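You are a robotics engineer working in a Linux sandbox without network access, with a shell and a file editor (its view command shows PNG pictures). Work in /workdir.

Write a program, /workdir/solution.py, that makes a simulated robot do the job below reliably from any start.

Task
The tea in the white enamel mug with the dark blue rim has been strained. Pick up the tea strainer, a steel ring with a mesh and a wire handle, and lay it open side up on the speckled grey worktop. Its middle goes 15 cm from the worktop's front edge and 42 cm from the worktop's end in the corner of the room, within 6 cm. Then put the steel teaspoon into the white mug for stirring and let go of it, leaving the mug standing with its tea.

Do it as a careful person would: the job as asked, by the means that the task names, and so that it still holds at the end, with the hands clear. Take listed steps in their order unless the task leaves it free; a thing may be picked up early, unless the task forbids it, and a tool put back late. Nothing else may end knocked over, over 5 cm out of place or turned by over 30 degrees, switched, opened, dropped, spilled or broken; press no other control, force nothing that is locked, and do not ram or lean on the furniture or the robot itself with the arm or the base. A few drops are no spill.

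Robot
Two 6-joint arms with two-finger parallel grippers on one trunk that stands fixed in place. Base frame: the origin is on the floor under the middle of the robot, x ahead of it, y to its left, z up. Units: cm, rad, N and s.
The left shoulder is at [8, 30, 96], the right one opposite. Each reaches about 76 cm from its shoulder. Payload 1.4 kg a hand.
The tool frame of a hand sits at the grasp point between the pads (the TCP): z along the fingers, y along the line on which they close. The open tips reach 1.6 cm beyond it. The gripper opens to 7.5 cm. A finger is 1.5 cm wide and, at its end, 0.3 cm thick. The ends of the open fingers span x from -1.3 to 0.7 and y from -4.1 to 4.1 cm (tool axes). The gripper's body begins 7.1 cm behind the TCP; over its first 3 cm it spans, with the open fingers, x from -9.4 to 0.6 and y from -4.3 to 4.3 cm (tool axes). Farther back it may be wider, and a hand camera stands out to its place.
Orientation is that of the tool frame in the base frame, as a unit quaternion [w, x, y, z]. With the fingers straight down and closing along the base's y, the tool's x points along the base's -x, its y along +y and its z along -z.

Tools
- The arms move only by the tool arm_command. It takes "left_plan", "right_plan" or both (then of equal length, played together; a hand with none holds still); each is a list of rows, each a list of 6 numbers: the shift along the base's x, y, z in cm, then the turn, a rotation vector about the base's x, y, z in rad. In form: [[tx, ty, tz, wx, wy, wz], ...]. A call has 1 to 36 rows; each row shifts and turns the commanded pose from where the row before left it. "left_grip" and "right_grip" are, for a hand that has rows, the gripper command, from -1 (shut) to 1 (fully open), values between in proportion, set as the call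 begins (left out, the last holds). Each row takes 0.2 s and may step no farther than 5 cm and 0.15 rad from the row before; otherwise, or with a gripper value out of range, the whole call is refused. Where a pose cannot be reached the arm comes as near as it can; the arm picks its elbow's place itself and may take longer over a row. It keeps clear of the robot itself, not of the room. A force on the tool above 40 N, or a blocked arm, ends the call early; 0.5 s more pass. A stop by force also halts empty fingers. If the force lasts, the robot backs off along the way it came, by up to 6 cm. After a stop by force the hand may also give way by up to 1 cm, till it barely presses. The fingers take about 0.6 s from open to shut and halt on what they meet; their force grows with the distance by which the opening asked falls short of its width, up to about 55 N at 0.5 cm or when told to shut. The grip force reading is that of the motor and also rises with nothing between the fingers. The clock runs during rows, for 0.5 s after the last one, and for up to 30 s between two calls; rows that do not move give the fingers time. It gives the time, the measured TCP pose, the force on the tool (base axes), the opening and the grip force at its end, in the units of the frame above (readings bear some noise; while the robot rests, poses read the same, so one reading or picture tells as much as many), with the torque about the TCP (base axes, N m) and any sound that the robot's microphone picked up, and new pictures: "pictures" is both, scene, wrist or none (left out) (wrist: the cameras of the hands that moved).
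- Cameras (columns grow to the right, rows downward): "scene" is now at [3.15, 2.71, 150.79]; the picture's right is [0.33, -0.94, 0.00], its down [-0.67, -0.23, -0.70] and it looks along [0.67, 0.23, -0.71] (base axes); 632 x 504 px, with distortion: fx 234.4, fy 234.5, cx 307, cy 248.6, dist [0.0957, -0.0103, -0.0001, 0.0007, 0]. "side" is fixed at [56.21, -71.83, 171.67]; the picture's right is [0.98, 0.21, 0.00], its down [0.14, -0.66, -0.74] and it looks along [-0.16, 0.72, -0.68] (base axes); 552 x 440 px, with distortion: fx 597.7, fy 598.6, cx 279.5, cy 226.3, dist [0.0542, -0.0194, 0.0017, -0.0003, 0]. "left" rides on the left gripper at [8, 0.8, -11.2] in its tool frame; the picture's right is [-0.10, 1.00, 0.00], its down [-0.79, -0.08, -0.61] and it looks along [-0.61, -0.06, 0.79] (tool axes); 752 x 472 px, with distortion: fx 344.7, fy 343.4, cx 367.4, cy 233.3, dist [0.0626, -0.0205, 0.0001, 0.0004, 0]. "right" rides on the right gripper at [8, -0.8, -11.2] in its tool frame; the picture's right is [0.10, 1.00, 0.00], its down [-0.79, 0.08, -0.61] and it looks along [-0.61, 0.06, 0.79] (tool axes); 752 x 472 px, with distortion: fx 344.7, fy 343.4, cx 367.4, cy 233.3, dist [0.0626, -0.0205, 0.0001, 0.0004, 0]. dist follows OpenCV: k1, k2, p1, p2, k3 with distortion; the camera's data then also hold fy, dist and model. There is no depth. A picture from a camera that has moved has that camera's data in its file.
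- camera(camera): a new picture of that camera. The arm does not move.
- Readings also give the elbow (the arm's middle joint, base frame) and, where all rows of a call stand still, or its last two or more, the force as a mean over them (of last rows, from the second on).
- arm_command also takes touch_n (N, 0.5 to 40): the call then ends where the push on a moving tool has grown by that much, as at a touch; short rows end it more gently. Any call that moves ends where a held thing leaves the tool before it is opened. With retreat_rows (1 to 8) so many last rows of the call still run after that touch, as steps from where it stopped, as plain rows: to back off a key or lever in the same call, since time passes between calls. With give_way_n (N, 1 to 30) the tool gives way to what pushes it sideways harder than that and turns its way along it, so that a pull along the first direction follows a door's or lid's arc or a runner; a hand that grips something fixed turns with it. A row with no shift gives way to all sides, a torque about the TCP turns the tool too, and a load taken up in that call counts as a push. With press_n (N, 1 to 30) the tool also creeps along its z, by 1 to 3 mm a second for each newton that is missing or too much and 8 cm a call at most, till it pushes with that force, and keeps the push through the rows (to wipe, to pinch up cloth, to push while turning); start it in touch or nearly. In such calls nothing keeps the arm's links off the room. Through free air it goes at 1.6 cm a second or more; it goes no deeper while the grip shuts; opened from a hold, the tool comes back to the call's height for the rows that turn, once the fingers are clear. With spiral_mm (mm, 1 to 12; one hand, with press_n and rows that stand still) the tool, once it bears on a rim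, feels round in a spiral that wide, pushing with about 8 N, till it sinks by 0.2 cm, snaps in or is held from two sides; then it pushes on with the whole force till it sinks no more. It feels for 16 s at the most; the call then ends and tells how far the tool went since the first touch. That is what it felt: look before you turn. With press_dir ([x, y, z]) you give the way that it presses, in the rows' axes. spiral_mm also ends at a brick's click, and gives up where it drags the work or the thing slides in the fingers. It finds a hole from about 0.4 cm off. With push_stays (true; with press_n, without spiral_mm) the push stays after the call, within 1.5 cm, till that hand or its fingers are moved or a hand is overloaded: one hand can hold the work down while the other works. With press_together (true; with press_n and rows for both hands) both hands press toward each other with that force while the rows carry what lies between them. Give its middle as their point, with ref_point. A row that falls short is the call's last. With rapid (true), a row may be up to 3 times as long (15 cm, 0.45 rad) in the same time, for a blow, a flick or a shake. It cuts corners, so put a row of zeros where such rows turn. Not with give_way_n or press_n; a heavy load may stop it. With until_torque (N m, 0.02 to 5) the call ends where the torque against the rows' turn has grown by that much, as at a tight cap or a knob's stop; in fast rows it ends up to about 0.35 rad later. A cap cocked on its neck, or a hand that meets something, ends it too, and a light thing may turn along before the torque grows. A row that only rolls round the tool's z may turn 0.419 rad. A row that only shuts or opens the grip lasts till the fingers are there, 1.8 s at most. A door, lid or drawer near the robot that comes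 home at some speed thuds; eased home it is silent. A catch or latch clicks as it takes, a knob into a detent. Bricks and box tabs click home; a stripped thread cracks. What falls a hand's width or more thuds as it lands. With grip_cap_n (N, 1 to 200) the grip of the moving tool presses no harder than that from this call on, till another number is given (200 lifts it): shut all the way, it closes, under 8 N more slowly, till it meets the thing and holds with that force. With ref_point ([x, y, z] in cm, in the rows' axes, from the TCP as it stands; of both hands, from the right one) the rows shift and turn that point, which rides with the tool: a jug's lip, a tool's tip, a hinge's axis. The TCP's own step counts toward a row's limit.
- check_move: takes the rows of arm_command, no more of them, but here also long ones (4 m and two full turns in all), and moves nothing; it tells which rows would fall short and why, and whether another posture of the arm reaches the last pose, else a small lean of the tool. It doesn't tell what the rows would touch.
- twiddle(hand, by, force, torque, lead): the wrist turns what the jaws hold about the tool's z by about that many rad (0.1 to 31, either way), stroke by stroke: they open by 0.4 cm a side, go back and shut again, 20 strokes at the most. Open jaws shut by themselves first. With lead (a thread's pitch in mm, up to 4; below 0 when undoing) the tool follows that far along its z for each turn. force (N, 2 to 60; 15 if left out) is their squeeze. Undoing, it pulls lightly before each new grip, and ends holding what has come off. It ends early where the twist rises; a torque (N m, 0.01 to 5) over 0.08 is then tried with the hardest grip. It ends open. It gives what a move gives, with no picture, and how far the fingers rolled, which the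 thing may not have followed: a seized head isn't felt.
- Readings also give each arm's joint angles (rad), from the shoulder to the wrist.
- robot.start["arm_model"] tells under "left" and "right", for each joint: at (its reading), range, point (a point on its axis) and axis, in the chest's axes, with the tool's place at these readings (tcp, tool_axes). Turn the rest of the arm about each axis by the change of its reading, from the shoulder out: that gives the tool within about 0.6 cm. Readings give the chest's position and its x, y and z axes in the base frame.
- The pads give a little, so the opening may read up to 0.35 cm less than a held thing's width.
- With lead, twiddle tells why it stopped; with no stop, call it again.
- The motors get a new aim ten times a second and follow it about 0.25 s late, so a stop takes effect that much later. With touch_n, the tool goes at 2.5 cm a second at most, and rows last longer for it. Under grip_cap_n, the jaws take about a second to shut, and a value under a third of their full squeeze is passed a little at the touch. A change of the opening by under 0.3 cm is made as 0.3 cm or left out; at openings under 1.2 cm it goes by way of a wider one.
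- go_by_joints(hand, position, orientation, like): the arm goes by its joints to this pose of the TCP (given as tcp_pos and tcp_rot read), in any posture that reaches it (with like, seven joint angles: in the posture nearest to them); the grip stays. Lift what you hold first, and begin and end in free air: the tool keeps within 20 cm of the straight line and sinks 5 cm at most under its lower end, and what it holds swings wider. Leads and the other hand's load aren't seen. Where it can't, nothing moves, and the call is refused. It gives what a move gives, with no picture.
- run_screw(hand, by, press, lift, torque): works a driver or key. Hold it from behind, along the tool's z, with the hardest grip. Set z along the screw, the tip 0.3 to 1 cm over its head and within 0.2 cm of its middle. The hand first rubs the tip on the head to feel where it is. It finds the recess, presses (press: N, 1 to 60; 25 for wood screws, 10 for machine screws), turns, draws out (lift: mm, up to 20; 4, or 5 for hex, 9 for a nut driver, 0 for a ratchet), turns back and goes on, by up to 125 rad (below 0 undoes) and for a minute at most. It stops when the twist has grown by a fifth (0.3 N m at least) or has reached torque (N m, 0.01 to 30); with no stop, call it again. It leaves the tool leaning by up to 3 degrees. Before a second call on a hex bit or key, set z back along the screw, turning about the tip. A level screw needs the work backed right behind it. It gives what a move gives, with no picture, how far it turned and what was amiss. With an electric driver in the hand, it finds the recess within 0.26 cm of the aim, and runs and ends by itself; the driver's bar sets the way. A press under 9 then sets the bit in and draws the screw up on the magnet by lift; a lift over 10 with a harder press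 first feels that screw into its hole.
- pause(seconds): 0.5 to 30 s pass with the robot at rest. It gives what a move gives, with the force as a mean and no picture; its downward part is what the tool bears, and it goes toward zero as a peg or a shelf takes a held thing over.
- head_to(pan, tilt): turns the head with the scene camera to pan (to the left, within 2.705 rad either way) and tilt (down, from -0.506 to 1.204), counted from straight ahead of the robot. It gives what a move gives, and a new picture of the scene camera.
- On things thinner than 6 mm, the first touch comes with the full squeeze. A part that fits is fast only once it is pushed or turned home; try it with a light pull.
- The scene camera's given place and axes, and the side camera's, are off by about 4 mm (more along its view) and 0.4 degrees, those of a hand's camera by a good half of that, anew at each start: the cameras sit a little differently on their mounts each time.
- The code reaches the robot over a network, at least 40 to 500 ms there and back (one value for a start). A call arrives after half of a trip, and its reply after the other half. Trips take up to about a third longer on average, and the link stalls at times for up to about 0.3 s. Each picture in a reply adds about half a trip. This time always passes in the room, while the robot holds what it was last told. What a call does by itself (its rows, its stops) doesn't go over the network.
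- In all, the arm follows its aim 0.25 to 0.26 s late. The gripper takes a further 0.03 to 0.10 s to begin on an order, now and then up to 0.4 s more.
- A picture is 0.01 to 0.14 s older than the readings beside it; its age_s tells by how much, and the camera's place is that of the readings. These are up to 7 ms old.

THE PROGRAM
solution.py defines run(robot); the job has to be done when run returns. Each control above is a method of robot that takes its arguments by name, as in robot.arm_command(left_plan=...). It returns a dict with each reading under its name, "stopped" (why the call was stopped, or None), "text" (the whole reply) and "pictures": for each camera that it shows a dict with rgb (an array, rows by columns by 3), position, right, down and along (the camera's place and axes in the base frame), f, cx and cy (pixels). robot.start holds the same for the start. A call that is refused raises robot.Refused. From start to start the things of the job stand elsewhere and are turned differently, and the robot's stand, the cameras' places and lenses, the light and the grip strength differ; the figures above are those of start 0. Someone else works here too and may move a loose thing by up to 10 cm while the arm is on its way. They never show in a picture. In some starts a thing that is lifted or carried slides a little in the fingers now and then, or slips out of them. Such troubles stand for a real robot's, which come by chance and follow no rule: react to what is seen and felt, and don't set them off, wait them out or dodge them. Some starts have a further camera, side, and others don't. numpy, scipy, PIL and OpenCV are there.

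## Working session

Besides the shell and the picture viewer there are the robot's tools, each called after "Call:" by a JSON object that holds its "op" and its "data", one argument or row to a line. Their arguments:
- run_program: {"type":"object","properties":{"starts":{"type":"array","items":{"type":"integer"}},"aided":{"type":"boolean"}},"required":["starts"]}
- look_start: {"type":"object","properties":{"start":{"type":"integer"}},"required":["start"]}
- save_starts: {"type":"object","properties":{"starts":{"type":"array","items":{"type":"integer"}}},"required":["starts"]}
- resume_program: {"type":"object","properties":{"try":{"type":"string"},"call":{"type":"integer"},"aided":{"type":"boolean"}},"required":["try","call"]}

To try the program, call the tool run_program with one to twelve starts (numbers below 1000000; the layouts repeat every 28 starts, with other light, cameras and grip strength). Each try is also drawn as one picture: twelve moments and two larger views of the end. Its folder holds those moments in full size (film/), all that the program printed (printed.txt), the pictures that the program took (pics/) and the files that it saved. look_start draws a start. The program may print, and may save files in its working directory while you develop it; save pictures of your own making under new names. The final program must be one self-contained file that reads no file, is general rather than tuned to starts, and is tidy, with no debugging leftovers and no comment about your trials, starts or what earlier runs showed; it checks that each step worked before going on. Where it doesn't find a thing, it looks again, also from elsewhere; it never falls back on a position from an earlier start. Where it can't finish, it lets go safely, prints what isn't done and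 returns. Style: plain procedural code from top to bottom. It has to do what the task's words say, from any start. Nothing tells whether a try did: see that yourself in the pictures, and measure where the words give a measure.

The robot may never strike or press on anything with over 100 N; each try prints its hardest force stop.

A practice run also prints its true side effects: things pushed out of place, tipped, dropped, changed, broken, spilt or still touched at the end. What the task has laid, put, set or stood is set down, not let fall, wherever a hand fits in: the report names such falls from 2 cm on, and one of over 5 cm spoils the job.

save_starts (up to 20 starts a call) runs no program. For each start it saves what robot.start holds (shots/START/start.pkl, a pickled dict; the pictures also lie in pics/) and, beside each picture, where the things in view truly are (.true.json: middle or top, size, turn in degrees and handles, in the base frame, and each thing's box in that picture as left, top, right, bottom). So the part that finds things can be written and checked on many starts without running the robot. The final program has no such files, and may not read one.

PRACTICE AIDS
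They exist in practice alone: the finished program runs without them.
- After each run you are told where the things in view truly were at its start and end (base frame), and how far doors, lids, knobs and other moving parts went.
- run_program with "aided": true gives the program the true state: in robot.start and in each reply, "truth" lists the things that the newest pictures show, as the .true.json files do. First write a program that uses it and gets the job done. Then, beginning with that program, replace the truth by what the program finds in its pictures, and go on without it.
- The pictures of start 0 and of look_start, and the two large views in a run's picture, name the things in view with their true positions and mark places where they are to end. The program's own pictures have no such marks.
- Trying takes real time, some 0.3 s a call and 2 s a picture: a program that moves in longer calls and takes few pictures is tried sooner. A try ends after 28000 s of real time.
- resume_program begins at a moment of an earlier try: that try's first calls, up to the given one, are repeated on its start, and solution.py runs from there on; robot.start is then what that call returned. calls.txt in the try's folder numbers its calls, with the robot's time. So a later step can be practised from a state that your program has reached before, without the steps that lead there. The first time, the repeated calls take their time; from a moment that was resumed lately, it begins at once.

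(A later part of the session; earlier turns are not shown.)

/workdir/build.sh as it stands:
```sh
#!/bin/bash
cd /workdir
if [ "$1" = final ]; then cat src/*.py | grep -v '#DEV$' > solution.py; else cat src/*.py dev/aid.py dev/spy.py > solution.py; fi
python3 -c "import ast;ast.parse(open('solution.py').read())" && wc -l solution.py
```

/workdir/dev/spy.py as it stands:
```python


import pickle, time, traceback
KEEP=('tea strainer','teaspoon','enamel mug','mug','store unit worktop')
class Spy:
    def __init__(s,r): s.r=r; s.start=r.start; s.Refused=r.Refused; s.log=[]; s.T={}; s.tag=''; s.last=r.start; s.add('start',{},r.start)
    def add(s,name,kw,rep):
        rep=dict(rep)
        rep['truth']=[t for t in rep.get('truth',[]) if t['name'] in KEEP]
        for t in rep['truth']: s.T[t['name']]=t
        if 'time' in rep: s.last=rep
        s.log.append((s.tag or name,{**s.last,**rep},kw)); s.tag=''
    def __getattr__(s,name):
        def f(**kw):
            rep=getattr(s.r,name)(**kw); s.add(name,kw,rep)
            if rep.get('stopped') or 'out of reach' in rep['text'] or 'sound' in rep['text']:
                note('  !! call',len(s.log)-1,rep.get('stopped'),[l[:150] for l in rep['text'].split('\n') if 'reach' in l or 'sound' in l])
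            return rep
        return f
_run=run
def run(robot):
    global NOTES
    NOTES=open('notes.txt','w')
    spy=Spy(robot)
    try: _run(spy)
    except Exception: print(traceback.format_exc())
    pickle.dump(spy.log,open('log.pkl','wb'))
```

View /workdir/runs/025_start112/film.png

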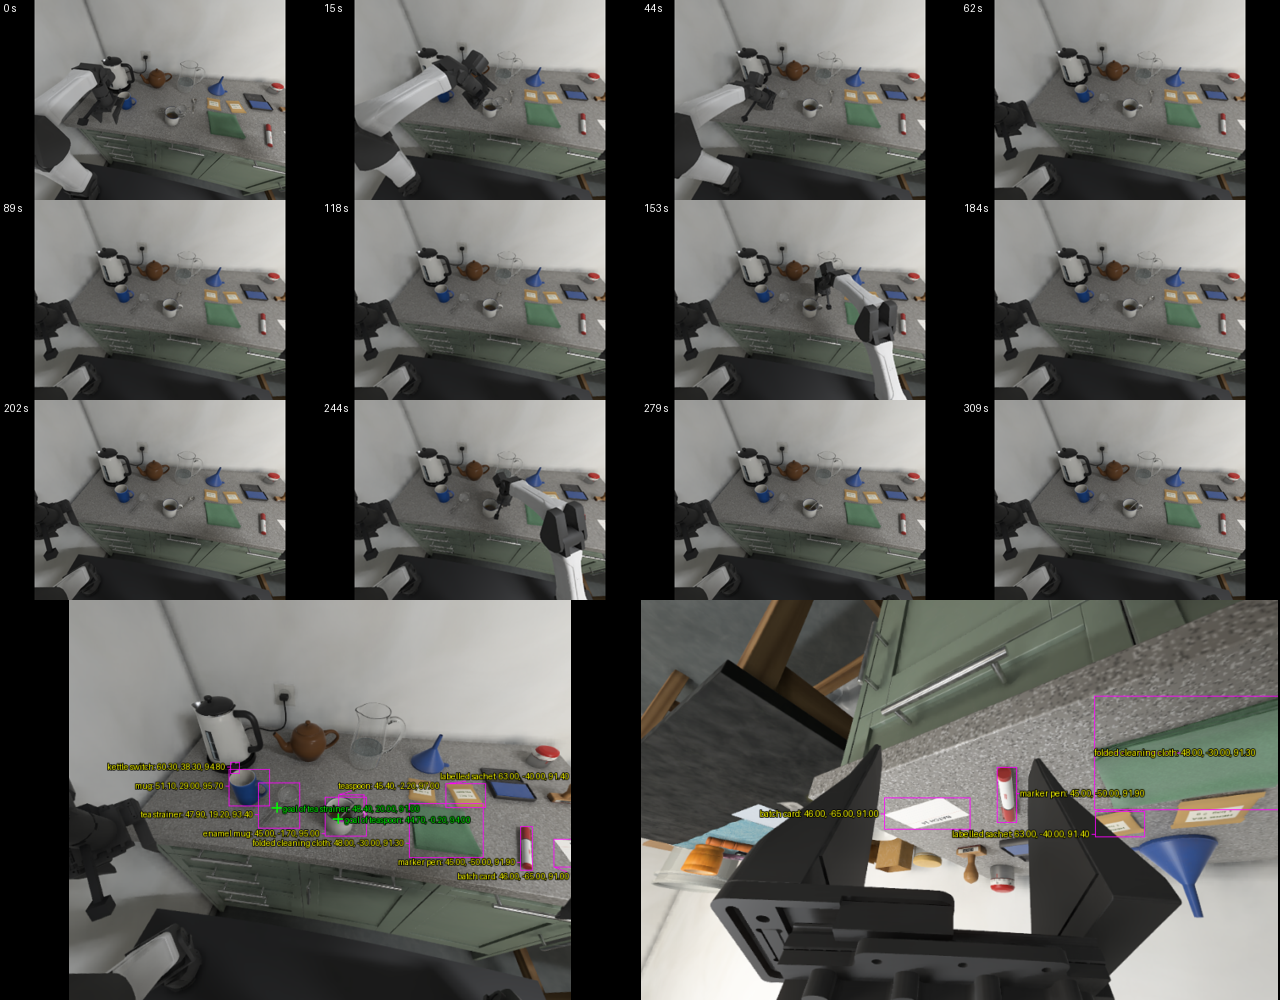

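Call:
{"op": "run_program", "data": {
  "starts": [113,114,115,116,117,118,119,120,121,122,123,124]
}}

```text
start 113: the program ran to its end; ended at 186 s after 81 calls; force stops 0; side effects: none; picture: runs/026_start113/film.png
truly, at the start (base frame, cm): tea strainer middle [51.2, 10.8, 100.7], turned -90.0 degrees; store unit worktop top [78.4, -3.0, 91.0], turned -90.0 degrees; teaspoon middle [56.6, -4.4, 91.7], turned 14.0 degrees; enamel mug middle [51.5, 9.0, 95.0], turned -80.0 degrees; mug middle [57.5, 39.7, 95.7], turned -90.0 degrees; folded cleaning cloth middle [63.0, -25.0, 91.3], its own corners [[54.9, -16.8, 91.1], [54.8, -17.5, 91.3], [55.3, -17.4, 91.4], [55.6, -17.1, 91.6]], 26% lying open; marker pen middle [60.0, -45.0, 91.9], turned -20.0 degrees; top store unit drawer middle [72.2, 40.7, 77.9], slid to 0.0 (shut 0.0, open 47.5); kettle switch middle [75.3, 43.3, 94.8], turned to 0.0 degrees (shut 0.0, open 14.0); labelled sachet middle [78.0, -35.0, 91.4]; labelled sachet middle [78.0, -22.0, 91.4]; right store unit cupboard drawer middle [72.2, -49.1, 77.9], slid to 0.0 (shut 0.0, open 47.5); left store unit cupboard drawer middle [72.2, -5.4, 77.9], slid to 0.0 (shut 0.0, open 47.5); second store unit drawer middle [72.2, 40.7, 63.5], slid to 0.0 (shut 0.0, open 47.5)
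truly, at the end (base frame, cm): tea strainer middle [63.4, 24.8, 93.4], turned -2.0 degrees; store unit worktop top [78.4, -3.0, 91.0], turned -90.0 degrees; teaspoon middle [49.7, 10.3, 96.6], turned 26.0 degrees; enamel mug middle [51.5, 9.0, 95.0], turned -80.0 degrees; mug middle [57.5, 39.7, 95.7], turned -90.0 degrees; marker pen middle [60.0, -45.0, 91.9], turned -20.0 degrees
truly, parts that move: top store unit drawer slides from 0 (shut) to 475 (open) mm: 0 at the start, 0 to 0 on the way, 0 at the end; kettle switch turns from 0 (shut) to 14 (open) degrees: 0 at the start, 0 to 0 on the way, 0 at the end; right store unit cupboard drawer slides from 0 (shut) to 475 (open) mm: 0 at the start, 0 to 0 on the way, 0 at the end; left store unit cupboard drawer slides from 0 (shut) to 475 (open) mm: 0 at the start, 0 to 0 on the way, 0 at the end; second store unit drawer slides from 0 (shut) to 475 (open) mm: 0 at the start, 0 to 0 on the way, 0 at the end; kettle lid turns from 0 (shut) to 82 (open) degrees: -0 at the start, -0 to -0 on the way, -0 at the end

start 114: the program ran to its end; ended at 632 s after 282 calls; force stops 0; side effects: none; picture: runs/026_start114/film.png
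truly, at the start (base frame, cm): tea strainer middle [44.7, 5.8, 100.7], turned -90.0 degrees; store unit worktop top [68.4, -8.0, 91.0], turned -90.0 degrees; teaspoon middle [59.4, -8.2, 91.7], turned -107.0 degrees; enamel mug middle [45.0, 4.0, 95.0], turned -80.0 degrees; mug middle [51.0, 34.7, 95.7], turned -90.0 degrees; folded cleaning cloth middle [53.0, -30.0, 91.3], its own corners [[44.9, -21.8, 91.1], [44.8, -22.5, 91.3], [45.3, -22.4, 91.4], [45.6, -22.1, 91.6]], 26% lying open; marker pen middle [50.0, -50.0, 91.9], turned -20.0 degrees; top store unit drawer middle [62.2, 35.7, 77.9], slid to 0.0 (shut 0.0, open 47.5); kettle switch middle [65.3, 38.3, 94.8], turned to 0.0 degrees (shut 0.0, open 14.0); labelled sachet middle [68.0, -27.0, 91.4]; left store unit cupboard drawer middle [62.2, -10.4, 77.9], slid to 0.0 (shut 0.0, open 47.5); labelled sachet middle [68.0, -40.0, 91.4]; second store unit drawer middle [62.2, 35.7, 63.5], slid to 0.0 (shut 0.0, open 47.5); batch card middle [51.0, -65.0, 91.0], its own corners [[46.8, -58.9, 91.0], [47.7, -71.6, 91.0], [55.2, -71.1, 91.0], [54.3, -58.4, 91.0]], 100% lying open; right store unit cupboard drawer middle [62.2, -54.1, 77.9], slid to 0.0 (shut 0.0, open 47.5)
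truly, at the end (base frame, cm): tea strainer middle [52.7, 21.2, 93.4], turned 2.0 degrees; store unit worktop top [68.4, -8.0, 91.0], turned -90.0 degrees; teaspoon middle [45.4, 5.2, 96.8], turned -169.0 degrees; enamel mug middle [44.3, 3.9, 95.0], turned -79.0 degrees; mug middle [51.0, 34.7, 95.7], turned -90.0 degrees; marker pen middle [50.0, -50.0, 91.9], turned -20.0 degrees; folded cleaning cloth middle [53.0, -30.0, 91.3], its own corners [[44.9, -21.8, 91.1], [44.8, -22.5, 91.3], [45.3, -22.4, 91.4], [45.6, -22.1, 91.6]], 26% lying open; batch card middle [51.0, -65.0, 91.0], its own corners [[46.8, -58.9, 91.0], [47.7, -71.6, 91.0], [55.2, -71.1, 91.0], [54.3, -58.4, 91.0]], 100% lying open
truly, parts that move: top store unit drawer slides from 0 (shut) to 475 (open) mm: 0 at the start, 0 to 0 on the way, 0 at the end; kettle switch turns from 0 (shut) to 14 (open) degrees: 0 at the start, 0 to 0 on the way, 0 at the end; left store unit cupboard drawer slides from 0 (shut) to 475 (open) mm: 0 at the start, 0 to 0 on the way, 0 at the end; second store unit drawer slides from 0 (shut) to 475 (open) mm: 0 at the start, 0 to 0 on the way, 0 at the end; right store unit cupboard drawer slides from 0 (shut) to 475 (open) mm: 0 at the start, 0 to 0 on the way, 0 at the end; kettle lid turns from 0 (shut) to 82 (open) degrees: -0 at the start, -0 to -0 on the way, -0 at the end
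Setback: stopped in row 1 (right hand): the held thing left the tool; the commanded pose is now the measured one
Setback: stopped in row 7 (right hand): the held thing left the tool; the commanded pose is now the measured one
Setback: stopped in row 6 (right hand): the held thing left the tool; the commanded pose is now the measured one
Setback: stopped in row 7 (right hand): the held thing left the tool; the commanded pose is now the measured one

start 115: the program ran to its end; ended at 231 s after 111 calls; force stops 0; side effects: none; picture: runs/026_start115/film.png
truly, at the start (base frame, cm): tea strainer middle [44.7, 3.3, 100.7], turned -90.0 degrees; store unit worktop top [63.4, -8.0, 91.0], turned -90.0 degrees; teaspoon middle [48.6, -10.3, 91.7], turned 18.0 degrees; enamel mug middle [45.0, 1.5, 95.0], turned -80.0 degrees; mug middle [51.1, 32.3, 95.7], turned -90.0 degrees; marker pen middle [45.0, -50.0, 91.9], turned -20.0 degrees; folded cleaning cloth middle [48.0, -30.0, 91.3], its own corners [[39.9, -21.8, 91.1], [39.8, -22.5, 91.3], [40.3, -22.4, 91.4], [40.6, -22.1, 91.6]], 26% lying open; batch card middle [46.0, -65.0, 91.0], its own corners [[41.8, -58.9, 91.0], [42.7, -71.6, 91.0], [50.2, -71.1, 91.0], [49.3, -58.4, 91.0]], 100% lying open; kettle switch middle [60.3, 38.3, 94.8], turned to 0.0 degrees (shut 0.0, open 14.0); top store unit drawer middle [57.2, 35.7, 77.9], slid to 0.0 (shut 0.0, open 47.5); labelled sachet middle [63.0, -40.0, 91.4]; kettle middle [70.0, 40.7, 102.4], turned -90.0 degrees; right store unit cupboard drawer middle [57.2, -54.1, 77.9], slid to 0.0 (shut 0.0, open 47.5); kettle lid middle [70.1, 43.5, 112.5], turned to -0.0 degrees (shut 0.0, open 82.0); kettle base middle [70.0, 43.8,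 92.1], turned -90.0 degrees; labelled sachet middle [63.0, -27.0, 91.4]
truly, at the end (base frame, cm): tea strainer middle [46.6, 19.5, 93.4], turned 0.0 degrees; store unit worktop top [63.4, -8.0, 91.0], turned -90.0 degrees; teaspoon middle [43.5, 4.0, 96.7], turned -24.0 degrees; enamel mug middle [45.0, 1.5, 95.0], turned -80.0 degrees; marker pen middle [45.0, -50.0, 91.9], turned -20.0 degrees; folded cleaning cloth middle [48.0, -30.0, 91.3], its own corners [[39.9, -21.8, 91.1], [39.8, -22.5, 91.3], [40.3, -22.4, 91.4], [40.6, -22.1, 91.6]], 26% lying open; mug middle [51.1, 32.3, 95.7], turned -90.0 degrees; batch card middle [46.0, -65.0, 91.0], its own corners [[41.8, -58.9, 91.0], [42.7, -71.6, 91.0], [50.2, -71.1, 91.0], [49.3, -58.4, 91.0]], 100% lying open; kettle switch middle [60.3, 38.3, 94.8], turned to 0.0 degrees (shut 0.0, open 14.0); labelled sachet middle [63.0, -40.0, 91.4]
truly, parts that move: kettle switch turns from 0 (shut) to 14 (open) degrees: 0 at the start, 0 to 0 on the way, 0 at the end; top store unit drawer slides from 0 (shut) to 475 (open) mm: 0 at the start, 0 to 0 on the way, 0 at the end; right store unit cupboard drawer slides from 0 (shut) to 475 (open) mm: 0 at the start, 0 to 0 on the way, 0 at the end; kettle lid turns from 0 (shut) to 82 (open) degrees: -0 at the start, -0 to -0 on the way, -0 at the end; left store unit cupboard drawer slides from 0 (shut) to 475 (open) mm: 0 at the start, 0 to 0 on the way, 0 at the end; second store unit drawer slides from 0 (shut) to 475 (open) mm: 0 at the start, 0 to 0 on the way, 0 at the end
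Setback: stopped in row 4 (right hand): the held thing left the tool; the commanded pose is now the measured one

start 116: the program ran to its end; ended at 164 s after 68 calls; force stops 0; side effects: none; picture: runs/026_start116/film.png
truly, at the start (base frame, cm): tea strainer middle [49.7, 8.4, 100.7], turned -90.0 degrees; store unit worktop top [68.4, -8.0, 91.0], turned -90.0 degrees; teaspoon middle [55.1, -7.9, 91.7], turned 51.0 degrees; enamel mug middle [50.0, 6.6, 95.0], turned -80.0 degrees; folded cleaning cloth middle [53.0, -30.0, 91.3], its own corners [[44.9, -21.8, 91.1], [44.8, -22.5, 91.3], [45.3, -22.4, 91.4], [45.6, -22.1, 91.6]], 26% lying open; mug middle [56.1, 37.3, 95.7], turned -90.0 degrees; marker pen middle [50.0, -50.0, 91.9], turned -20.0 degrees; top store unit drawer middle [62.2, 35.7, 77.9], slid to 0.0 (shut 0.0, open 47.5); kettle switch middle [65.3, 38.3, 94.8], turned to 0.0 degrees (shut 0.0, open 14.0); labelled sachet middle [68.0, -27.0, 91.4]; left store unit cupboard drawer middle [62.2, -10.4, 77.9], slid to 0.0 (shut 0.0, open 47.5); labelled sachet middle [68.0, -40.0, 91.4]; second store unit drawer middle [62.2, 35.7, 63.5], slid to 0.0 (shut 0.0, open 47.5); batch card middle [51.0, -65.0, 91.0], its own corners [[46.8, -58.9, 91.0], [47.7, -71.6, 91.0], [55.2, -71.1, 91.0], [54.3, -58.4, 91.0]], 100% lying open; right store unit cupboard drawer middle [62.2, -54.1, 77.9], slid to 0.0 (shut 0.0, open 47.5)
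truly, at the end (base frame, cm): tea strainer middle [52.3, 20.7, 93.4], turned -12.0 degrees; store unit worktop top [68.4, -8.0, 91.0], turned -90.0 degrees; teaspoon middle [48.4, 8.6, 96.6], turned -1.0 degrees; enamel mug middle [50.0, 6.6, 95.0], turned -80.0 degrees; marker pen middle [50.0, -50.0, 91.9], turned -20.0 degrees; folded cleaning cloth middle [53.0, -30.0, 91.3], its own corners [[44.9, -21.8, 91.1], [44.8, -22.5, 91.3], [45.3, -22.4, 91.4], [45.6, -22.1, 91.6]], 26% lying open; mug middle [56.1, 37.3, 95.7], turned -90.0 degrees; batch card middle [51.0, -65.0, 91.0], its own corners [[46.8, -58.9, 91.0], [47.7, -71.6, 91.0], [55.2, -71.1, 91.0], [54.3, -58.4, 91.0]], 100% lying open
truly, parts that move: top store unit drawer slides from 0 (shut) to 475 (open) mm: 0 at the start, 0 to 0 on the way, 0 at the end; kettle switch turns from 0 (shut) to 14 (open) degrees: 0 at the start, 0 to 0 on the way, 0 at the end; left store unit cupboard drawer slides from 0 (shut) to 475 (open) mm: 0 at the start, 0 to 0 on the way, 0 at the end; second store unit drawer slides from 0 (shut) to 475 (open) mm: 0 at the start, 0 to 0 on the way, 0 at the end; right store unit cupboard drawer slides from 0 (shut) to 475 (open) mm: 0 at the start, 0 to 0 on the way, 0 at the end; kettle lid turns from 0 (shut) to 82 (open) degrees: -0 at the start, -0 to -0 on the way, -0 at the end

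start 117: the program ran to its end; ended at 500 s after 242 calls; force stops 0; side effects: none; picture: runs/026_start117/film.png
truly, at the start (base frame, cm): tea strainer middle [49.7, 2.4, 100.7], turned -90.0 degrees; store unit worktop top [68.4, -3.0, 91.0], turned -90.0 degrees; teaspoon middle [55.7, -12.9, 91.7], turned -163.0 degrees; enamel mug middle [50.0, 0.6, 95.0], turned -80.0 degrees; folded cleaning cloth middle [53.0, -25.0, 91.3], its own corners [[44.9, -16.8, 91.1], [44.8, -17.5, 91.3], [45.3, -17.4, 91.4], [45.6, -17.1, 91.6]], 26% lying open; marker pen middle [50.0, -45.0, 91.9], turned -20.0 degrees; mug middle [56.1, 31.3, 95.7], turned -90.0 degrees; top store unit drawer middle [62.2, 40.7, 77.9], slid to 0.0 (shut 0.0, open 47.5); batch card middle [51.0, -60.0, 91.0], its own corners [[46.8, -53.9, 91.0], [47.7, -66.6, 91.0], [55.2, -66.1, 91.0], [54.3, -53.4, 91.0]], 100% lying open; kettle switch middle [65.3, 43.3, 94.8], turned to 0.0 degrees (shut 0.0, open 14.0); labelled sachet middle [68.0, -35.0, 91.4]; labelled sachet middle [68.0, -22.0, 91.4]; right store unit cupboard drawer middle [62.2, -49.1, 77.9], slid to 0.0 (shut 0.0, open 47.5); left store unit cupboard drawer middle [62.2, -5.4, 77.9], slid to 0.0 (shut 0.0, open 47.5); second store unit drawer middle [62.2, 40.7, 63.5], slid to 0.0 (shut 0.0, open 47.5)
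truly, at the end (base frame, cm): tea strainer middle [52.2, 22.8, 93.4], turned -48.0 degrees; store unit worktop top [68.4, -3.0, 91.0], turned -90.0 degrees; teaspoon middle [50.1, 3.8, 96.7], turned -104.0 degrees; enamel mug middle [50.0, 0.6, 95.0], turned -80.0 degrees; marker pen middle [50.0, -45.0, 91.9], turned -20.0 degrees; mug middle [56.1, 31.3, 95.7], turned -90.0 degrees; batch card middle [51.0, -60.0, 91.0], its own corners [[46.8, -53.9, 91.0], [47.7, -66.6, 91.0], [55.2, -66.1, 91.0], [54.3, -53.4, 91.0]], 100% lying open; folded cleaning cloth middle [53.0, -25.0, 91.3], its own corners [[44.9, -16.8, 91.1], [44.8, -17.5, 91.3], [45.3, -17.4, 91.4], [45.6, -17.1, 91.6]], 26% lying open
truly, parts that move: top store unit drawer slides from 0 (shut) to 475 (open) mm: 0 at the start, 0 to 0 on the way, 0 at the end; kettle switch turns from 0 (shut) to 14 (open) degrees: 0 at the start, 0 to 0 on the way, 0 at the end; right store unit cupboard drawer slides from 0 (shut) to 475 (open) mm: 0 at the start, 0 to 0 on the way, 0 at the end; left store unit cupboard drawer slides from 0 (shut) to 475 (open) mm: 0 at the start, 0 to 0 on the way, 0 at the end; second store unit drawer slides from 0 (shut) to 475 (open) mm: 0 at the start, 0 to 0 on the way, 0 at the end; kettle lid turns from 0 (shut) to 82 (open) degrees: -0 at the start, -0 to -0 on the way, -0 at the end
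Setback: stopped in row 5 (right hand): the held thing left the tool; the commanded pose is now the measured one
Setback: the spoon isn't where it was expected
Setback: the fingers haven't got the spoon
Setback: stopped in row 4 (left hand): the held thing left the tool; the commanded pose is now the measured one

start 118: the program ran to its end; ended at 424 s after 152 calls; force stops 0; side effects: none; picture: runs/026_start118/film.png
truly, at the start (base frame, cm): tea strainer middle [42.3, 5.8, 100.7], turned -90.0 degrees; store unit worktop top [63.4, -8.0, 91.0], turned -90.0 degrees; teaspoon middle [43.4, -12.4, 91.7], turned -38.0 degrees; enamel mug middle [42.6, 4.0, 95.0], turned -80.0 degrees; mug middle [48.6, 34.7, 95.7], turned -90.0 degrees; marker pen middle [45.0, -50.0, 91.9], turned -20.0 degrees; batch card middle [46.0, -65.0, 91.0], its own corners [[41.8, -58.9, 91.0], [42.7, -71.6, 91.0], [50.2, -71.1, 91.0], [49.3, -58.4, 91.0]], 100% lying open; folded cleaning cloth middle [48.0, -30.0, 91.3], its own corners [[39.9, -21.8, 91.1], [39.8, -22.5, 91.3], [40.3, -22.4, 91.4], [40.6, -22.1, 91.6]], 26% lying open; kettle switch middle [60.3, 38.3, 94.8], turned to 0.0 degrees (shut 0.0, open 14.0); top store unit drawer middle [57.2, 35.7, 77.9], slid to 0.0 (shut 0.0, open 47.5); kettle middle [70.0, 40.7, 102.4], turned -90.0 degrees; labelled sachet middle [63.0, -40.0, 91.4]; kettle lid middle [70.1, 43.5, 112.5], turned to -0.0 degrees (shut 0.0, open 82.0); right store unit cupboard drawer middle [57.2, -54.1, 77.9], slid to 0.0 (shut 0.0, open 47.5); kettle base middle [70.0, 43.8, 92.1], turned -90.0 degrees
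truly, at the end (base frame, cm): tea strainer middle [47.5, 19.2, 93.4], turned 0.0 degrees; store unit worktop top [63.4, -8.0, 91.0], turned -90.0 degrees; teaspoon middle [40.9, 4.2, 96.8], turned 70.0 degrees; enamel mug middle [42.6, 4.1, 95.0], turned -80.0 degrees; marker pen middle [45.0, -50.0, 91.9], turned -20.0 degrees; mug middle [48.6, 34.7, 95.7], turned -90.0 degrees; folded cleaning cloth middle [48.0, -30.0, 91.3], its own corners [[39.9, -21.8, 91.1], [39.8, -22.5, 91.3], [40.3, -22.4, 91.4], [40.6, -22.1, 91.6]], 26% lying open; batch card middle [46.0, -65.0, 91.0], its own corners [[41.8, -58.9, 91.0], [42.7, -71.6, 91.0], [50.2, -71.1, 91.0], [49.3, -58.4, 91.0]], 100% lying open; kettle switch middle [60.3, 38.3, 94.8], turned to 0.0 degrees (shut 0.0, open 14.0); labelled sachet middle [63.0, -40.0, 91.4]
truly, parts that move: kettle switch turns from 0 (shut) to 14 (open) degrees: 0 at the start, 0 to 0 on the way, 0 at the end; top store unit drawer slides from 0 (shut) to 475 (open) mm: 0 at the start, 0 to 0 on the way, 0 at the end; kettle lid turns from 0 (shut) to 82 (open) degrees: -0 at the start, -0 to -0 on the way, -0 at the end; right store unit cupboard drawer slides from 0 (shut) to 475 (open) mm: 0 at the start, 0 to 0 on the way, 0 at the end; left store unit cupboard drawer slides from 0 (shut) to 475 (open) mm: 0 at the start, 0 to 0 on the way, 0 at the end; second store unit drawer slides from 0 (shut) to 475 (open) mm: 0 at the start, 0 to 0 on the way, 0 at the end
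Setback: the spoon isn't where it was expected
Setback: stopped in row 1 (left hand): the held thing left the tool; the commanded pose is now the measured one

start 119: the program ran to its end; ended at 256 s after 112 calls; force stops 0; side effects: none; picture: runs/026_start119/film.png
truly, at the start (base frame, cm): tea strainer middle [49.7, 7.3, 100.7], turned -90.0 degrees; store unit worktop top [68.4, -3.0, 91.0], turned -90.0 degrees; teaspoon middle [52.2, -6.9, 91.7], turned 159.0 degrees; enamel mug middle [50.0, 5.5, 95.0], turned -80.0 degrees; folded cleaning cloth middle [53.0, -25.0, 91.3], its own corners [[44.9, -16.8, 91.1], [44.8, -17.5, 91.3], [45.3, -17.4, 91.4], [45.6, -17.1, 91.6]], 26% lying open; marker pen middle [50.0, -45.0, 91.9], turned -20.0 degrees; mug middle [56.1, 36.2, 95.7], turned -90.0 degrees; top store unit drawer middle [62.2, 40.7, 77.9], slid to 0.0 (shut 0.0, open 47.5); batch card middle [51.0, -60.0, 91.0], its own corners [[46.8, -53.9, 91.0], [47.7, -66.6, 91.0], [55.2, -66.1, 91.0], [54.3, -53.4, 91.0]], 100% lying open; kettle switch middle [65.3, 43.3, 94.8], turned to 0.0 degrees (shut 0.0, open 14.0); labelled sachet middle [68.0, -35.0, 91.4]; labelled sachet middle [68.0, -22.0, 91.4]; right store unit cupboard drawer middle [62.2, -49.1, 77.9], slid to 0.0 (shut 0.0, open 47.5); left store unit cupboard drawer middle [62.2, -5.4, 77.9], slid to 0.0 (shut 0.0, open 47.5); second store unit drawer middle [62.2, 40.7, 63.5], slid to 0.0 (shut 0.0, open 47.5)
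truly, at the end (base frame, cm): tea strainer middle [52.7, 23.4, 93.4], turned -16.0 degrees; store unit worktop top [68.4, -3.0, 91.0], turned -90.0 degrees; teaspoon middle [48.0, 5.8, 97.1], turned 37.0 degrees; enamel mug middle [50.0, 5.5, 95.0], turned -80.0 degrees; marker pen middle [50.0, -45.0, 91.9], turned -20.0 degrees; mug middle [56.1, 36.2, 95.7], turned -90.0 degrees; batch card middle [51.0, -60.0, 91.0], its own corners [[46.8, -53.9, 91.0], [47.7, -66.6, 91.0], [55.2, -66.1, 91.0], [54.3, -53.4, 91.0]], 100% lying open; folded cleaning cloth middle [53.0, -25.0, 91.3], its own corners [[44.9, -16.8, 91.1], [44.8, -17.5, 91.3], [45.3, -17.4, 91.4], [45.6, -17.1, 91.6]], 26% lying open
truly, parts that move: top store unit drawer slides from 0 (shut) to 475 (open) mm: 0 at the start, 0 to 0 on the way, 0 at the end; kettle switch turns from 0 (shut) to 14 (open) degrees: 0 at the start, 0 to 0 on the way, 0 at the end; right store unit cupboard drawer slides from 0 (shut) to 475 (open) mm: 0 at the start, 0 to 0 on the way, 0 at the end; left store unit cupboard drawer slides from 0 (shut) to 475 (open) mm: 0 at the start, 0 to 0 on the way, 0 at the end; second store unit drawer slides from 0 (shut) to 475 (open) mm: 0 at the start, 0 to 0 on the way, 0 at the end; kettle lid turns from 0 (shut) to 82 (open) degrees: -0 at the start, -0 to -0 on the way, -0 at the end

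start 120: the program ran to its end; ended at 229 s after 109 calls; force stops 0; side effects: none; picture: runs/026_start120/film.png
truly, at the start (base frame, cm): tea strainer middle [42.1, 5.8, 100.7], turned -90.0 degrees; store unit worktop top [63.4, -8.0, 91.0], turned -90.0 degrees; teaspoon middle [55.6, -12.5, 91.7], turned -118.0 degrees; enamel mug middle [42.4, 4.0, 95.0], turned -80.0 degrees; mug middle [48.5, 34.7, 95.7], turned -90.0 degrees; marker pen middle [45.0, -50.0, 91.9], turned -20.0 degrees; folded cleaning cloth middle [48.0, -30.0, 91.3], its own corners [[39.9, -21.8, 91.1], [39.8, -22.5, 91.3], [40.3, -22.4, 91.4], [40.6, -22.1, 91.6]], 26% lying open; batch card middle [46.0, -65.0, 91.0], its own corners [[41.8, -58.9, 91.0], [42.7, -71.6, 91.0], [50.2, -71.1, 91.0], [49.3, -58.4, 91.0]], 100% lying open; kettle switch middle [60.3, 38.3, 94.8], turned to 0.0 degrees (shut 0.0, open 14.0); top store unit drawer middle [57.2, 35.7, 77.9], slid to 0.0 (shut 0.0, open 47.5); labelled sachet middle [63.0, -40.0, 91.4]; kettle middle [70.0, 40.7, 102.4], turned -90.0 degrees; right store unit cupboard drawer middle [57.2, -54.1, 77.9], slid to 0.0 (shut 0.0, open 47.5); kettle lid middle [70.1, 43.5, 112.5], turned to -0.0 degrees (shut 0.0, open 82.0); kettle base middle [70.0, 43.8, 92.1], turned -90.0 degrees; labelled sachet middle [63.0, -27.0, 91.4]
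truly, at the end (base frame, cm): tea strainer middle [47.4, 18.8, 93.4], turned 1.0 degrees; store unit worktop top [63.4, -8.0, 91.0], turned -90.0 degrees; teaspoon middle [45.0, 5.5, 97.4], turned -178.0 degrees; enamel mug middle [42.4, 4.0, 95.0], turned -80.0 degrees; marker pen middle [45.0, -50.0, 91.9], turned -20.0 degrees; mug middle [48.5, 34.7, 95.7], turned -90.0 degrees; folded cleaning cloth middle [48.0, -30.0, 91.3], its own corners [[39.9, -21.8, 91.1], [39.8, -22.5, 91.3], [40.3, -22.4, 91.4], [40.6, -22.1, 91.6]], 26% lying open; batch card middle [46.0, -65.0, 91.0], its own corners [[41.8, -58.9, 91.0], [42.7, -71.6, 91.0], [50.2, -71.1, 91.0], [49.3, -58.4, 91.0]], 100% lying open; kettle switch middle [60.3, 38.3, 94.8], turned to 0.0 degrees (shut 0.0, open 14.0); labelled sachet middle [63.0, -40.0, 91.4]
truly, parts that move: kettle switch turns from 0 (shut) to 14 (open) degrees: 0 at the start, 0 to 0 on the way, 0 at the end; top store unit drawer slides from 0 (shut) to 475 (open) mm: 0 at the start, 0 to 0 on the way, 0 at the end; right store unit cupboard drawer slides from 0 (shut) to 475 (open) mm: 0 at the start, 0 to 0 on the way, 0 at the end; kettle lid turns from 0 (shut) to 82 (open) degrees: -0 at the start, -0 to -0 on the way, -0 at the end; left store unit cupboard drawer slides from 0 (shut) to 475 (open) mm: 0 at the start, 0 to 0 on the way, 0 at the end; second store unit drawer slides from 0 (shut) to 475 (open) mm: 0 at the start, 0 to 0 on the way, 0 at the end

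start 121: the program ran to its end; ended at 160 s after 76 calls; force stops 0; side effects: none; picture: runs/026_start121/film.png
truly, at the start (base frame, cm): tea strainer middle [53.0, 10.8, 100.7], turned -90.0 degrees; store unit worktop top [78.4, -3.0, 91.0], turned -90.0 degrees; teaspoon middle [63.4, -4.9, 91.7], turned -15.0 degrees; enamel mug middle [53.3, 9.0, 95.0], turned -80.0 degrees; mug middle [59.3, 39.7, 95.7], turned -90.0 degrees; folded cleaning cloth middle [63.0, -25.0, 91.3], its own corners [[54.9, -16.8, 91.1], [54.8, -17.5, 91.3], [55.3, -17.4, 91.4], [55.6, -17.1, 91.6]], 26% lying open; marker pen middle [60.0, -45.0, 91.9], turned -20.0 degrees; top store unit drawer middle [72.2, 40.7, 77.9], slid to 0.0 (shut 0.0, open 47.5); batch card middle [61.0, -60.0, 91.0], its own corners [[56.8, -53.9, 91.0], [57.7, -66.6, 91.0], [65.2, -66.1, 91.0], [64.3, -53.4, 91.0]], 100% lying open; kettle switch middle [75.3, 43.3, 94.8], turned to 0.0 degrees (shut 0.0, open 14.0); labelled sachet middle [78.0, -35.0, 91.4]; right store unit cupboard drawer middle [72.2, -49.1, 77.9], slid to 0.0 (shut 0.0, open 47.5); labelled sachet middle [78.0, -22.0, 91.4]; left store unit cupboard drawer middle [72.2, -5.4, 77.9], slid to 0.0 (shut 0.0, open 47.5); second store unit drawer middle [72.2, 40.7, 63.5], slid to 0.0 (shut 0.0, open 47.5)
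truly, at the end (base frame, cm): tea strainer middle [62.7, 24.5, 93.4], turned -2.0 degrees; store unit worktop top [78.4, -3.0, 91.0], turned -90.0 degrees; teaspoon middle [50.5, 9.5, 97.5], turned 11.0 degrees; enamel mug middle [53.3, 9.0, 95.0], turned -80.0 degrees; mug middle [59.3, 39.7, 95.7], turned -90.0 degrees; marker pen middle [60.0, -45.0, 91.9], turned -20.0 degrees
truly, parts that move: top store unit drawer slides from 0 (shut) to 475 (open) mm: 0 at the start, 0 to 0 on the way, 0 at the end; kettle switch turns from 0 (shut) to 14 (open) degrees: 0 at the start, 0 to 0 on the way, 0 at the end; right store unit cupboard drawer slides from 0 (shut) to 475 (open) mm: 0 at the start, 0 to 0 on the way, 0 at the end; left store unit cupboard drawer slides from 0 (shut) to 475 (open) mm: 0 at the start, 0 to 0 on the way, 0 at the end; second store unit drawer slides from 0 (shut) to 475 (open) mm: 0 at the start, 0 to 0 on the way, 0 at the end; kettle lid turns from 0 (shut) to 82 (open) degrees: -0 at the start, -0 to -0 on the way, -0 at the end

start 122: the program ran to its end; ended at 397 s after 204 calls; force stops 0; side effects: none; picture: runs/026_start122/film.png
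truly, at the start (base frame, cm): tea strainer middle [49.7, 6.9, 100.7], turned -90.0 degrees; store unit worktop top [68.4, -3.0, 91.0], turned -90.0 degrees; teaspoon middle [48.9, -6.6, 91.7], turned -159.0 degrees; enamel mug middle [50.0, 5.1, 95.0], turned -80.0 degrees; folded cleaning cloth middle [53.0, -25.0, 91.3], its own corners [[44.9, -16.8, 91.1], [44.8, -17.5, 91.3], [45.3, -17.4, 91.4], [45.6, -17.1, 91.6]], 26% lying open; marker pen middle [50.0, -45.0, 91.9], turned -20.0 degrees; mug middle [56.1, 35.8, 95.7], turned -90.0 degrees; top store unit drawer middle [62.2, 40.7, 77.9], slid to 0.0 (shut 0.0, open 47.5); batch card middle [51.0, -60.0, 91.0], its own corners [[46.8, -53.9, 91.0], [47.7, -66.6, 91.0], [55.2, -66.1, 91.0], [54.3, -53.4, 91.0]], 100% lying open; labelled sachet middle [68.0, -35.0, 91.4]; kettle switch middle [65.3, 43.3, 94.8], turned to 0.0 degrees (shut 0.0, open 14.0); right store unit cupboard drawer middle [62.2, -49.1, 77.9], slid to 0.0 (shut 0.0, open 47.5); labelled sachet middle [68.0, -22.0, 91.4]; left store unit cupboard drawer middle [62.2, -5.4, 77.9], slid to 0.0 (shut 0.0, open 47.5); second store unit drawer middle [62.2, 40.7, 63.5], slid to 0.0 (shut 0.0, open 47.5)
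truly, at the end (base frame, cm): tea strainer middle [52.7, 24.1, 93.4], turned -17.0 degrees; store unit worktop top [68.4, -3.0, 91.0], turned -90.0 degrees; teaspoon middle [48.6, 5.4, 96.7], turned 44.0 degrees; enamel mug middle [50.0, 5.1, 95.0], turned -80.0 degrees; marker pen middle [50.0, -45.0, 91.9], turned -20.0 degrees; mug middle [56.1, 35.8, 95.7], turned -90.0 degrees; batch card middle [51.0, -60.0, 91.0], its own corners [[46.8, -53.9, 91.0], [47.7, -66.6, 91.0], [55.2, -66.1, 91.0], [54.3, -53.4, 91.0]], 100% lying open; folded cleaning cloth middle [53.0, -25.0, 91.3], its own corners [[44.9, -16.8, 91.1], [44.8, -17.5, 91.3], [45.3, -17.4, 91.4], [45.6, -17.1, 91.6]], 26% lying open
truly, parts that move: top store unit drawer slides from 0 (shut) to 475 (open) mm: 0 at the start, 0 to 0 on the way, 0 at the end; kettle switch turns from 0 (shut) to 14 (open) degrees: 0 at the start, 0 to 0 on the way, 0 at the end; right store unit cupboard drawer slides from 0 (shut) to 475 (open) mm: 0 at the start, 0 to 0 on the way, 0 at the end; left store unit cupboard drawer slides from 0 (shut) to 475 (open) mm: 0 at the start, 0 to 0 on the way, 0 at the end; second store unit drawer slides from 0 (shut) to 475 (open) mm: 0 at the start, 0 to 0 on the way, 0 at the end; kettle lid turns from 0 (shut) to 82 (open) degrees: -0 at the start, -0 to -0 on the way, -0 at the end
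Setback: stopped in row 1 (right hand): the held thing left the tool; the commanded pose is now the measured one
Setback: stopped in row 1 (left hand): the held thing left the tool; the commanded pose is now the measured one

start 123: the program ran to its end; ended at 227 s after 106 calls; force stops 0; side effects: none; picture: runs/026_start123/film.png
truly, at the start (base frame, cm): tea strainer middle [49.7, 1.3, 100.7], turned -90.0 degrees; store unit worktop top [68.4, -8.0, 91.0], turned -90.0 degrees; teaspoon middle [63.7, -13.6, 91.7], turned -127.0 degrees; enamel mug middle [50.0, -0.5, 95.0], turned -80.0 degrees; folded cleaning cloth middle [53.0, -30.0, 91.3], its own corners [[44.9, -21.8, 91.1], [44.8, -22.5, 91.3], [45.3, -22.4, 91.4], [45.6, -22.1, 91.6]], 26% lying open; mug middle [56.1, 30.2, 95.7], turned -90.0 degrees; marker pen middle [50.0, -50.0, 91.9], turned -20.0 degrees; top store unit drawer middle [62.2, 35.7, 77.9], slid to 0.0 (shut 0.0, open 47.5); kettle switch middle [65.3, 38.3, 94.8], turned to 0.0 degrees (shut 0.0, open 14.0); labelled sachet middle [68.0, -27.0, 91.4]; labelled sachet middle [68.0, -40.0, 91.4]; left store unit cupboard drawer middle [62.2, -10.4, 77.9], slid to 0.0 (shut 0.0, open 47.5); batch card middle [51.0, -65.0, 91.0], its own corners [[46.8, -58.9, 91.0], [47.7, -71.6, 91.0], [55.2, -71.1, 91.0], [54.3, -58.4, 91.0]], 100% lying open; second store unit drawer middle [62.2, 35.7, 63.5], slid to 0.0 (shut 0.0, open 47.5); right store unit cupboard drawer middle [62.2, -54.1, 77.9], slid to 0.0 (shut 0.0, open 47.5)
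truly, at the end (base frame, cm): tea strainer middle [53.0, 19.8, 93.4], turned -29.0 degrees; store unit worktop top [68.4, -8.0, 91.0], turned -90.0 degrees; teaspoon middle [51.4, -0.1, 96.9], turned 168.0 degrees; enamel mug middle [50.0, -0.5, 95.0], turned -80.0 degrees; marker pen middle [50.0, -50.0, 91.9], turned -20.0 degrees; folded cleaning cloth middle [53.0, -30.0, 91.3], its own corners [[44.9, -21.8, 91.1], [44.8, -22.5, 91.3], [45.3, -22.4, 91.4], [45.6, -22.1, 91.6]], 26% lying open; mug middle [56.1, 30.2, 95.7], turned -90.0 degrees; batch card middle [51.0, -65.0, 91.0], its own corners [[46.8, -58.9, 91.0], [47.7, -71.6, 91.0], [55.2, -71.1, 91.0], [54.3, -58.4, 91.0]], 100% lying open
truly, parts that move: top store unit drawer slides from 0 (shut) to 475 (open) mm: 0 at the start, 0 to 0 on the way, 0 at the end; kettle switch turns from 0 (shut) to 14 (open) degrees: 0 at the start, 0 to 0 on the way, 0 at the end; left store unit cupboard drawer slides from 0 (shut) to 475 (open) mm: 0 at the start, 0 to 0 on the way, 0 at the end; second store unit drawer slides from 0 (shut) to 475 (open) mm: 0 at the start, 0 to 0 on the way, 0 at the end; right store unit cupboard drawer slides from 0 (shut) to 475 (open) mm: 0 at the start, 0 to 0 on the way, 0 at the end; kettle lid turns from 0 (shut) to 82 (open) degrees: -0 at the start, -0 to -0 on the way, -0 at the end

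start 124: the program ran to its end; ended at 206 s after 83 calls; force stops 0; side effects: none; picture: runs/026_start124/film.png
truly, at the start (base frame, cm): tea strainer middle [49.7, -2.5, 100.7], turned -90.0 degrees; store unit worktop top [68.4, -8.0, 91.0], turned -90.0 degrees; teaspoon middle [64.1, -11.5, 91.7], turned 48.0 degrees; enamel mug middle [50.0, -4.3, 95.0], turned -80.0 degrees; folded cleaning cloth middle [53.0, -30.0, 91.3], its own corners [[44.9, -21.8, 91.1], [44.8, -22.5, 91.3], [45.3, -22.4, 91.4], [45.6, -22.1, 91.6]], 26% lying open; mug middle [56.1, 26.5, 95.7], turned -90.0 degrees; marker pen middle [50.0, -50.0, 91.9], turned -20.0 degrees; top store unit drawer middle [62.2, 35.7, 77.9], slid to 0.0 (shut 0.0, open 47.5); kettle switch middle [65.3, 38.3, 94.8], turned to 0.0 degrees (shut 0.0, open 14.0); labelled sachet middle [68.0, -27.0, 91.4]; labelled sachet middle [68.0, -40.0, 91.4]; left store unit cupboard drawer middle [62.2, -10.4, 77.9], slid to 0.0 (shut 0.0, open 47.5); batch card middle [51.0, -65.0, 91.0], its own corners [[46.8, -58.9, 91.0], [47.7, -71.6, 91.0], [55.2, -71.1, 91.0], [54.3, -58.4, 91.0]], 100% lying open; second store unit drawer middle [62.2, 35.7, 63.5], slid to 0.0 (shut 0.0, open 47.5); right store unit cupboard drawer middle [62.2, -54.1, 77.9], slid to 0.0 (shut 0.0, open 47.5)
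truly, at the end (base frame, cm): tea strainer middle [51.6, 17.7, 93.4], turned -50.0 degrees; store unit worktop top [68.4, -8.0, 91.0], turned -90.0 degrees; teaspoon middle [47.7, -2.2, 96.9], turned 1.0 degrees; enamel mug middle [50.0, -4.3, 95.0], turned -80.0 degrees; marker pen middle [50.0, -50.0, 91.9], turned -20.0 degrees; folded cleaning cloth middle [53.0, -30.0, 91.3], its own corners [[44.9, -21.8, 91.1], [44.8, -22.5, 91.3], [45.3, -22.4, 91.4], [45.6, -22.1, 91.6]], 26% lying open; mug middle [56.1, 26.5, 95.7], turned -90.0 degrees; batch card middle [51.0, -65.0, 91.0], its own corners [[46.8, -58.9, 91.0], [47.7, -71.6, 91.0], [55.2, -71.1, 91.0], [54.3, -58.4, 91.0]], 100% lying open
truly, parts that move: top store unit drawer slides from 0 (shut) to 475 (open) mm: 0 at the start, 0 to 0 on the way, 0 at the end; kettle switch turns from 0 (shut) to 14 (open) degrees: 0 at the start, 0 to 0 on the way, 0 at the end; left store unit cupboard drawer slides from 0 (shut) to 475 (open) mm: 0 at the start, 0 to 0 on the way, 0 at the end; second store unit drawer slides from 0 (shut) to 475 (open) mm: 0 at the start, 0 to 0 on the way, 0 at the end; right store unit cupboard drawer slides from 0 (shut) to 475 (open) mm: 0 at the start, 0 to 0 on the way, 0 at the end; kettle lid turns from 0 (shut) to 82 (open) degrees: -0 at the start, -0 to -0 on the way, -0 at the end
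```

```bash
cd /workdir && cp solution.py final_v1.py && md5sum solution.py && ./build.sh
```

```text
562ed248b1e99f985e0a959a57bb29e5  solution.py
1561 solution.py
```

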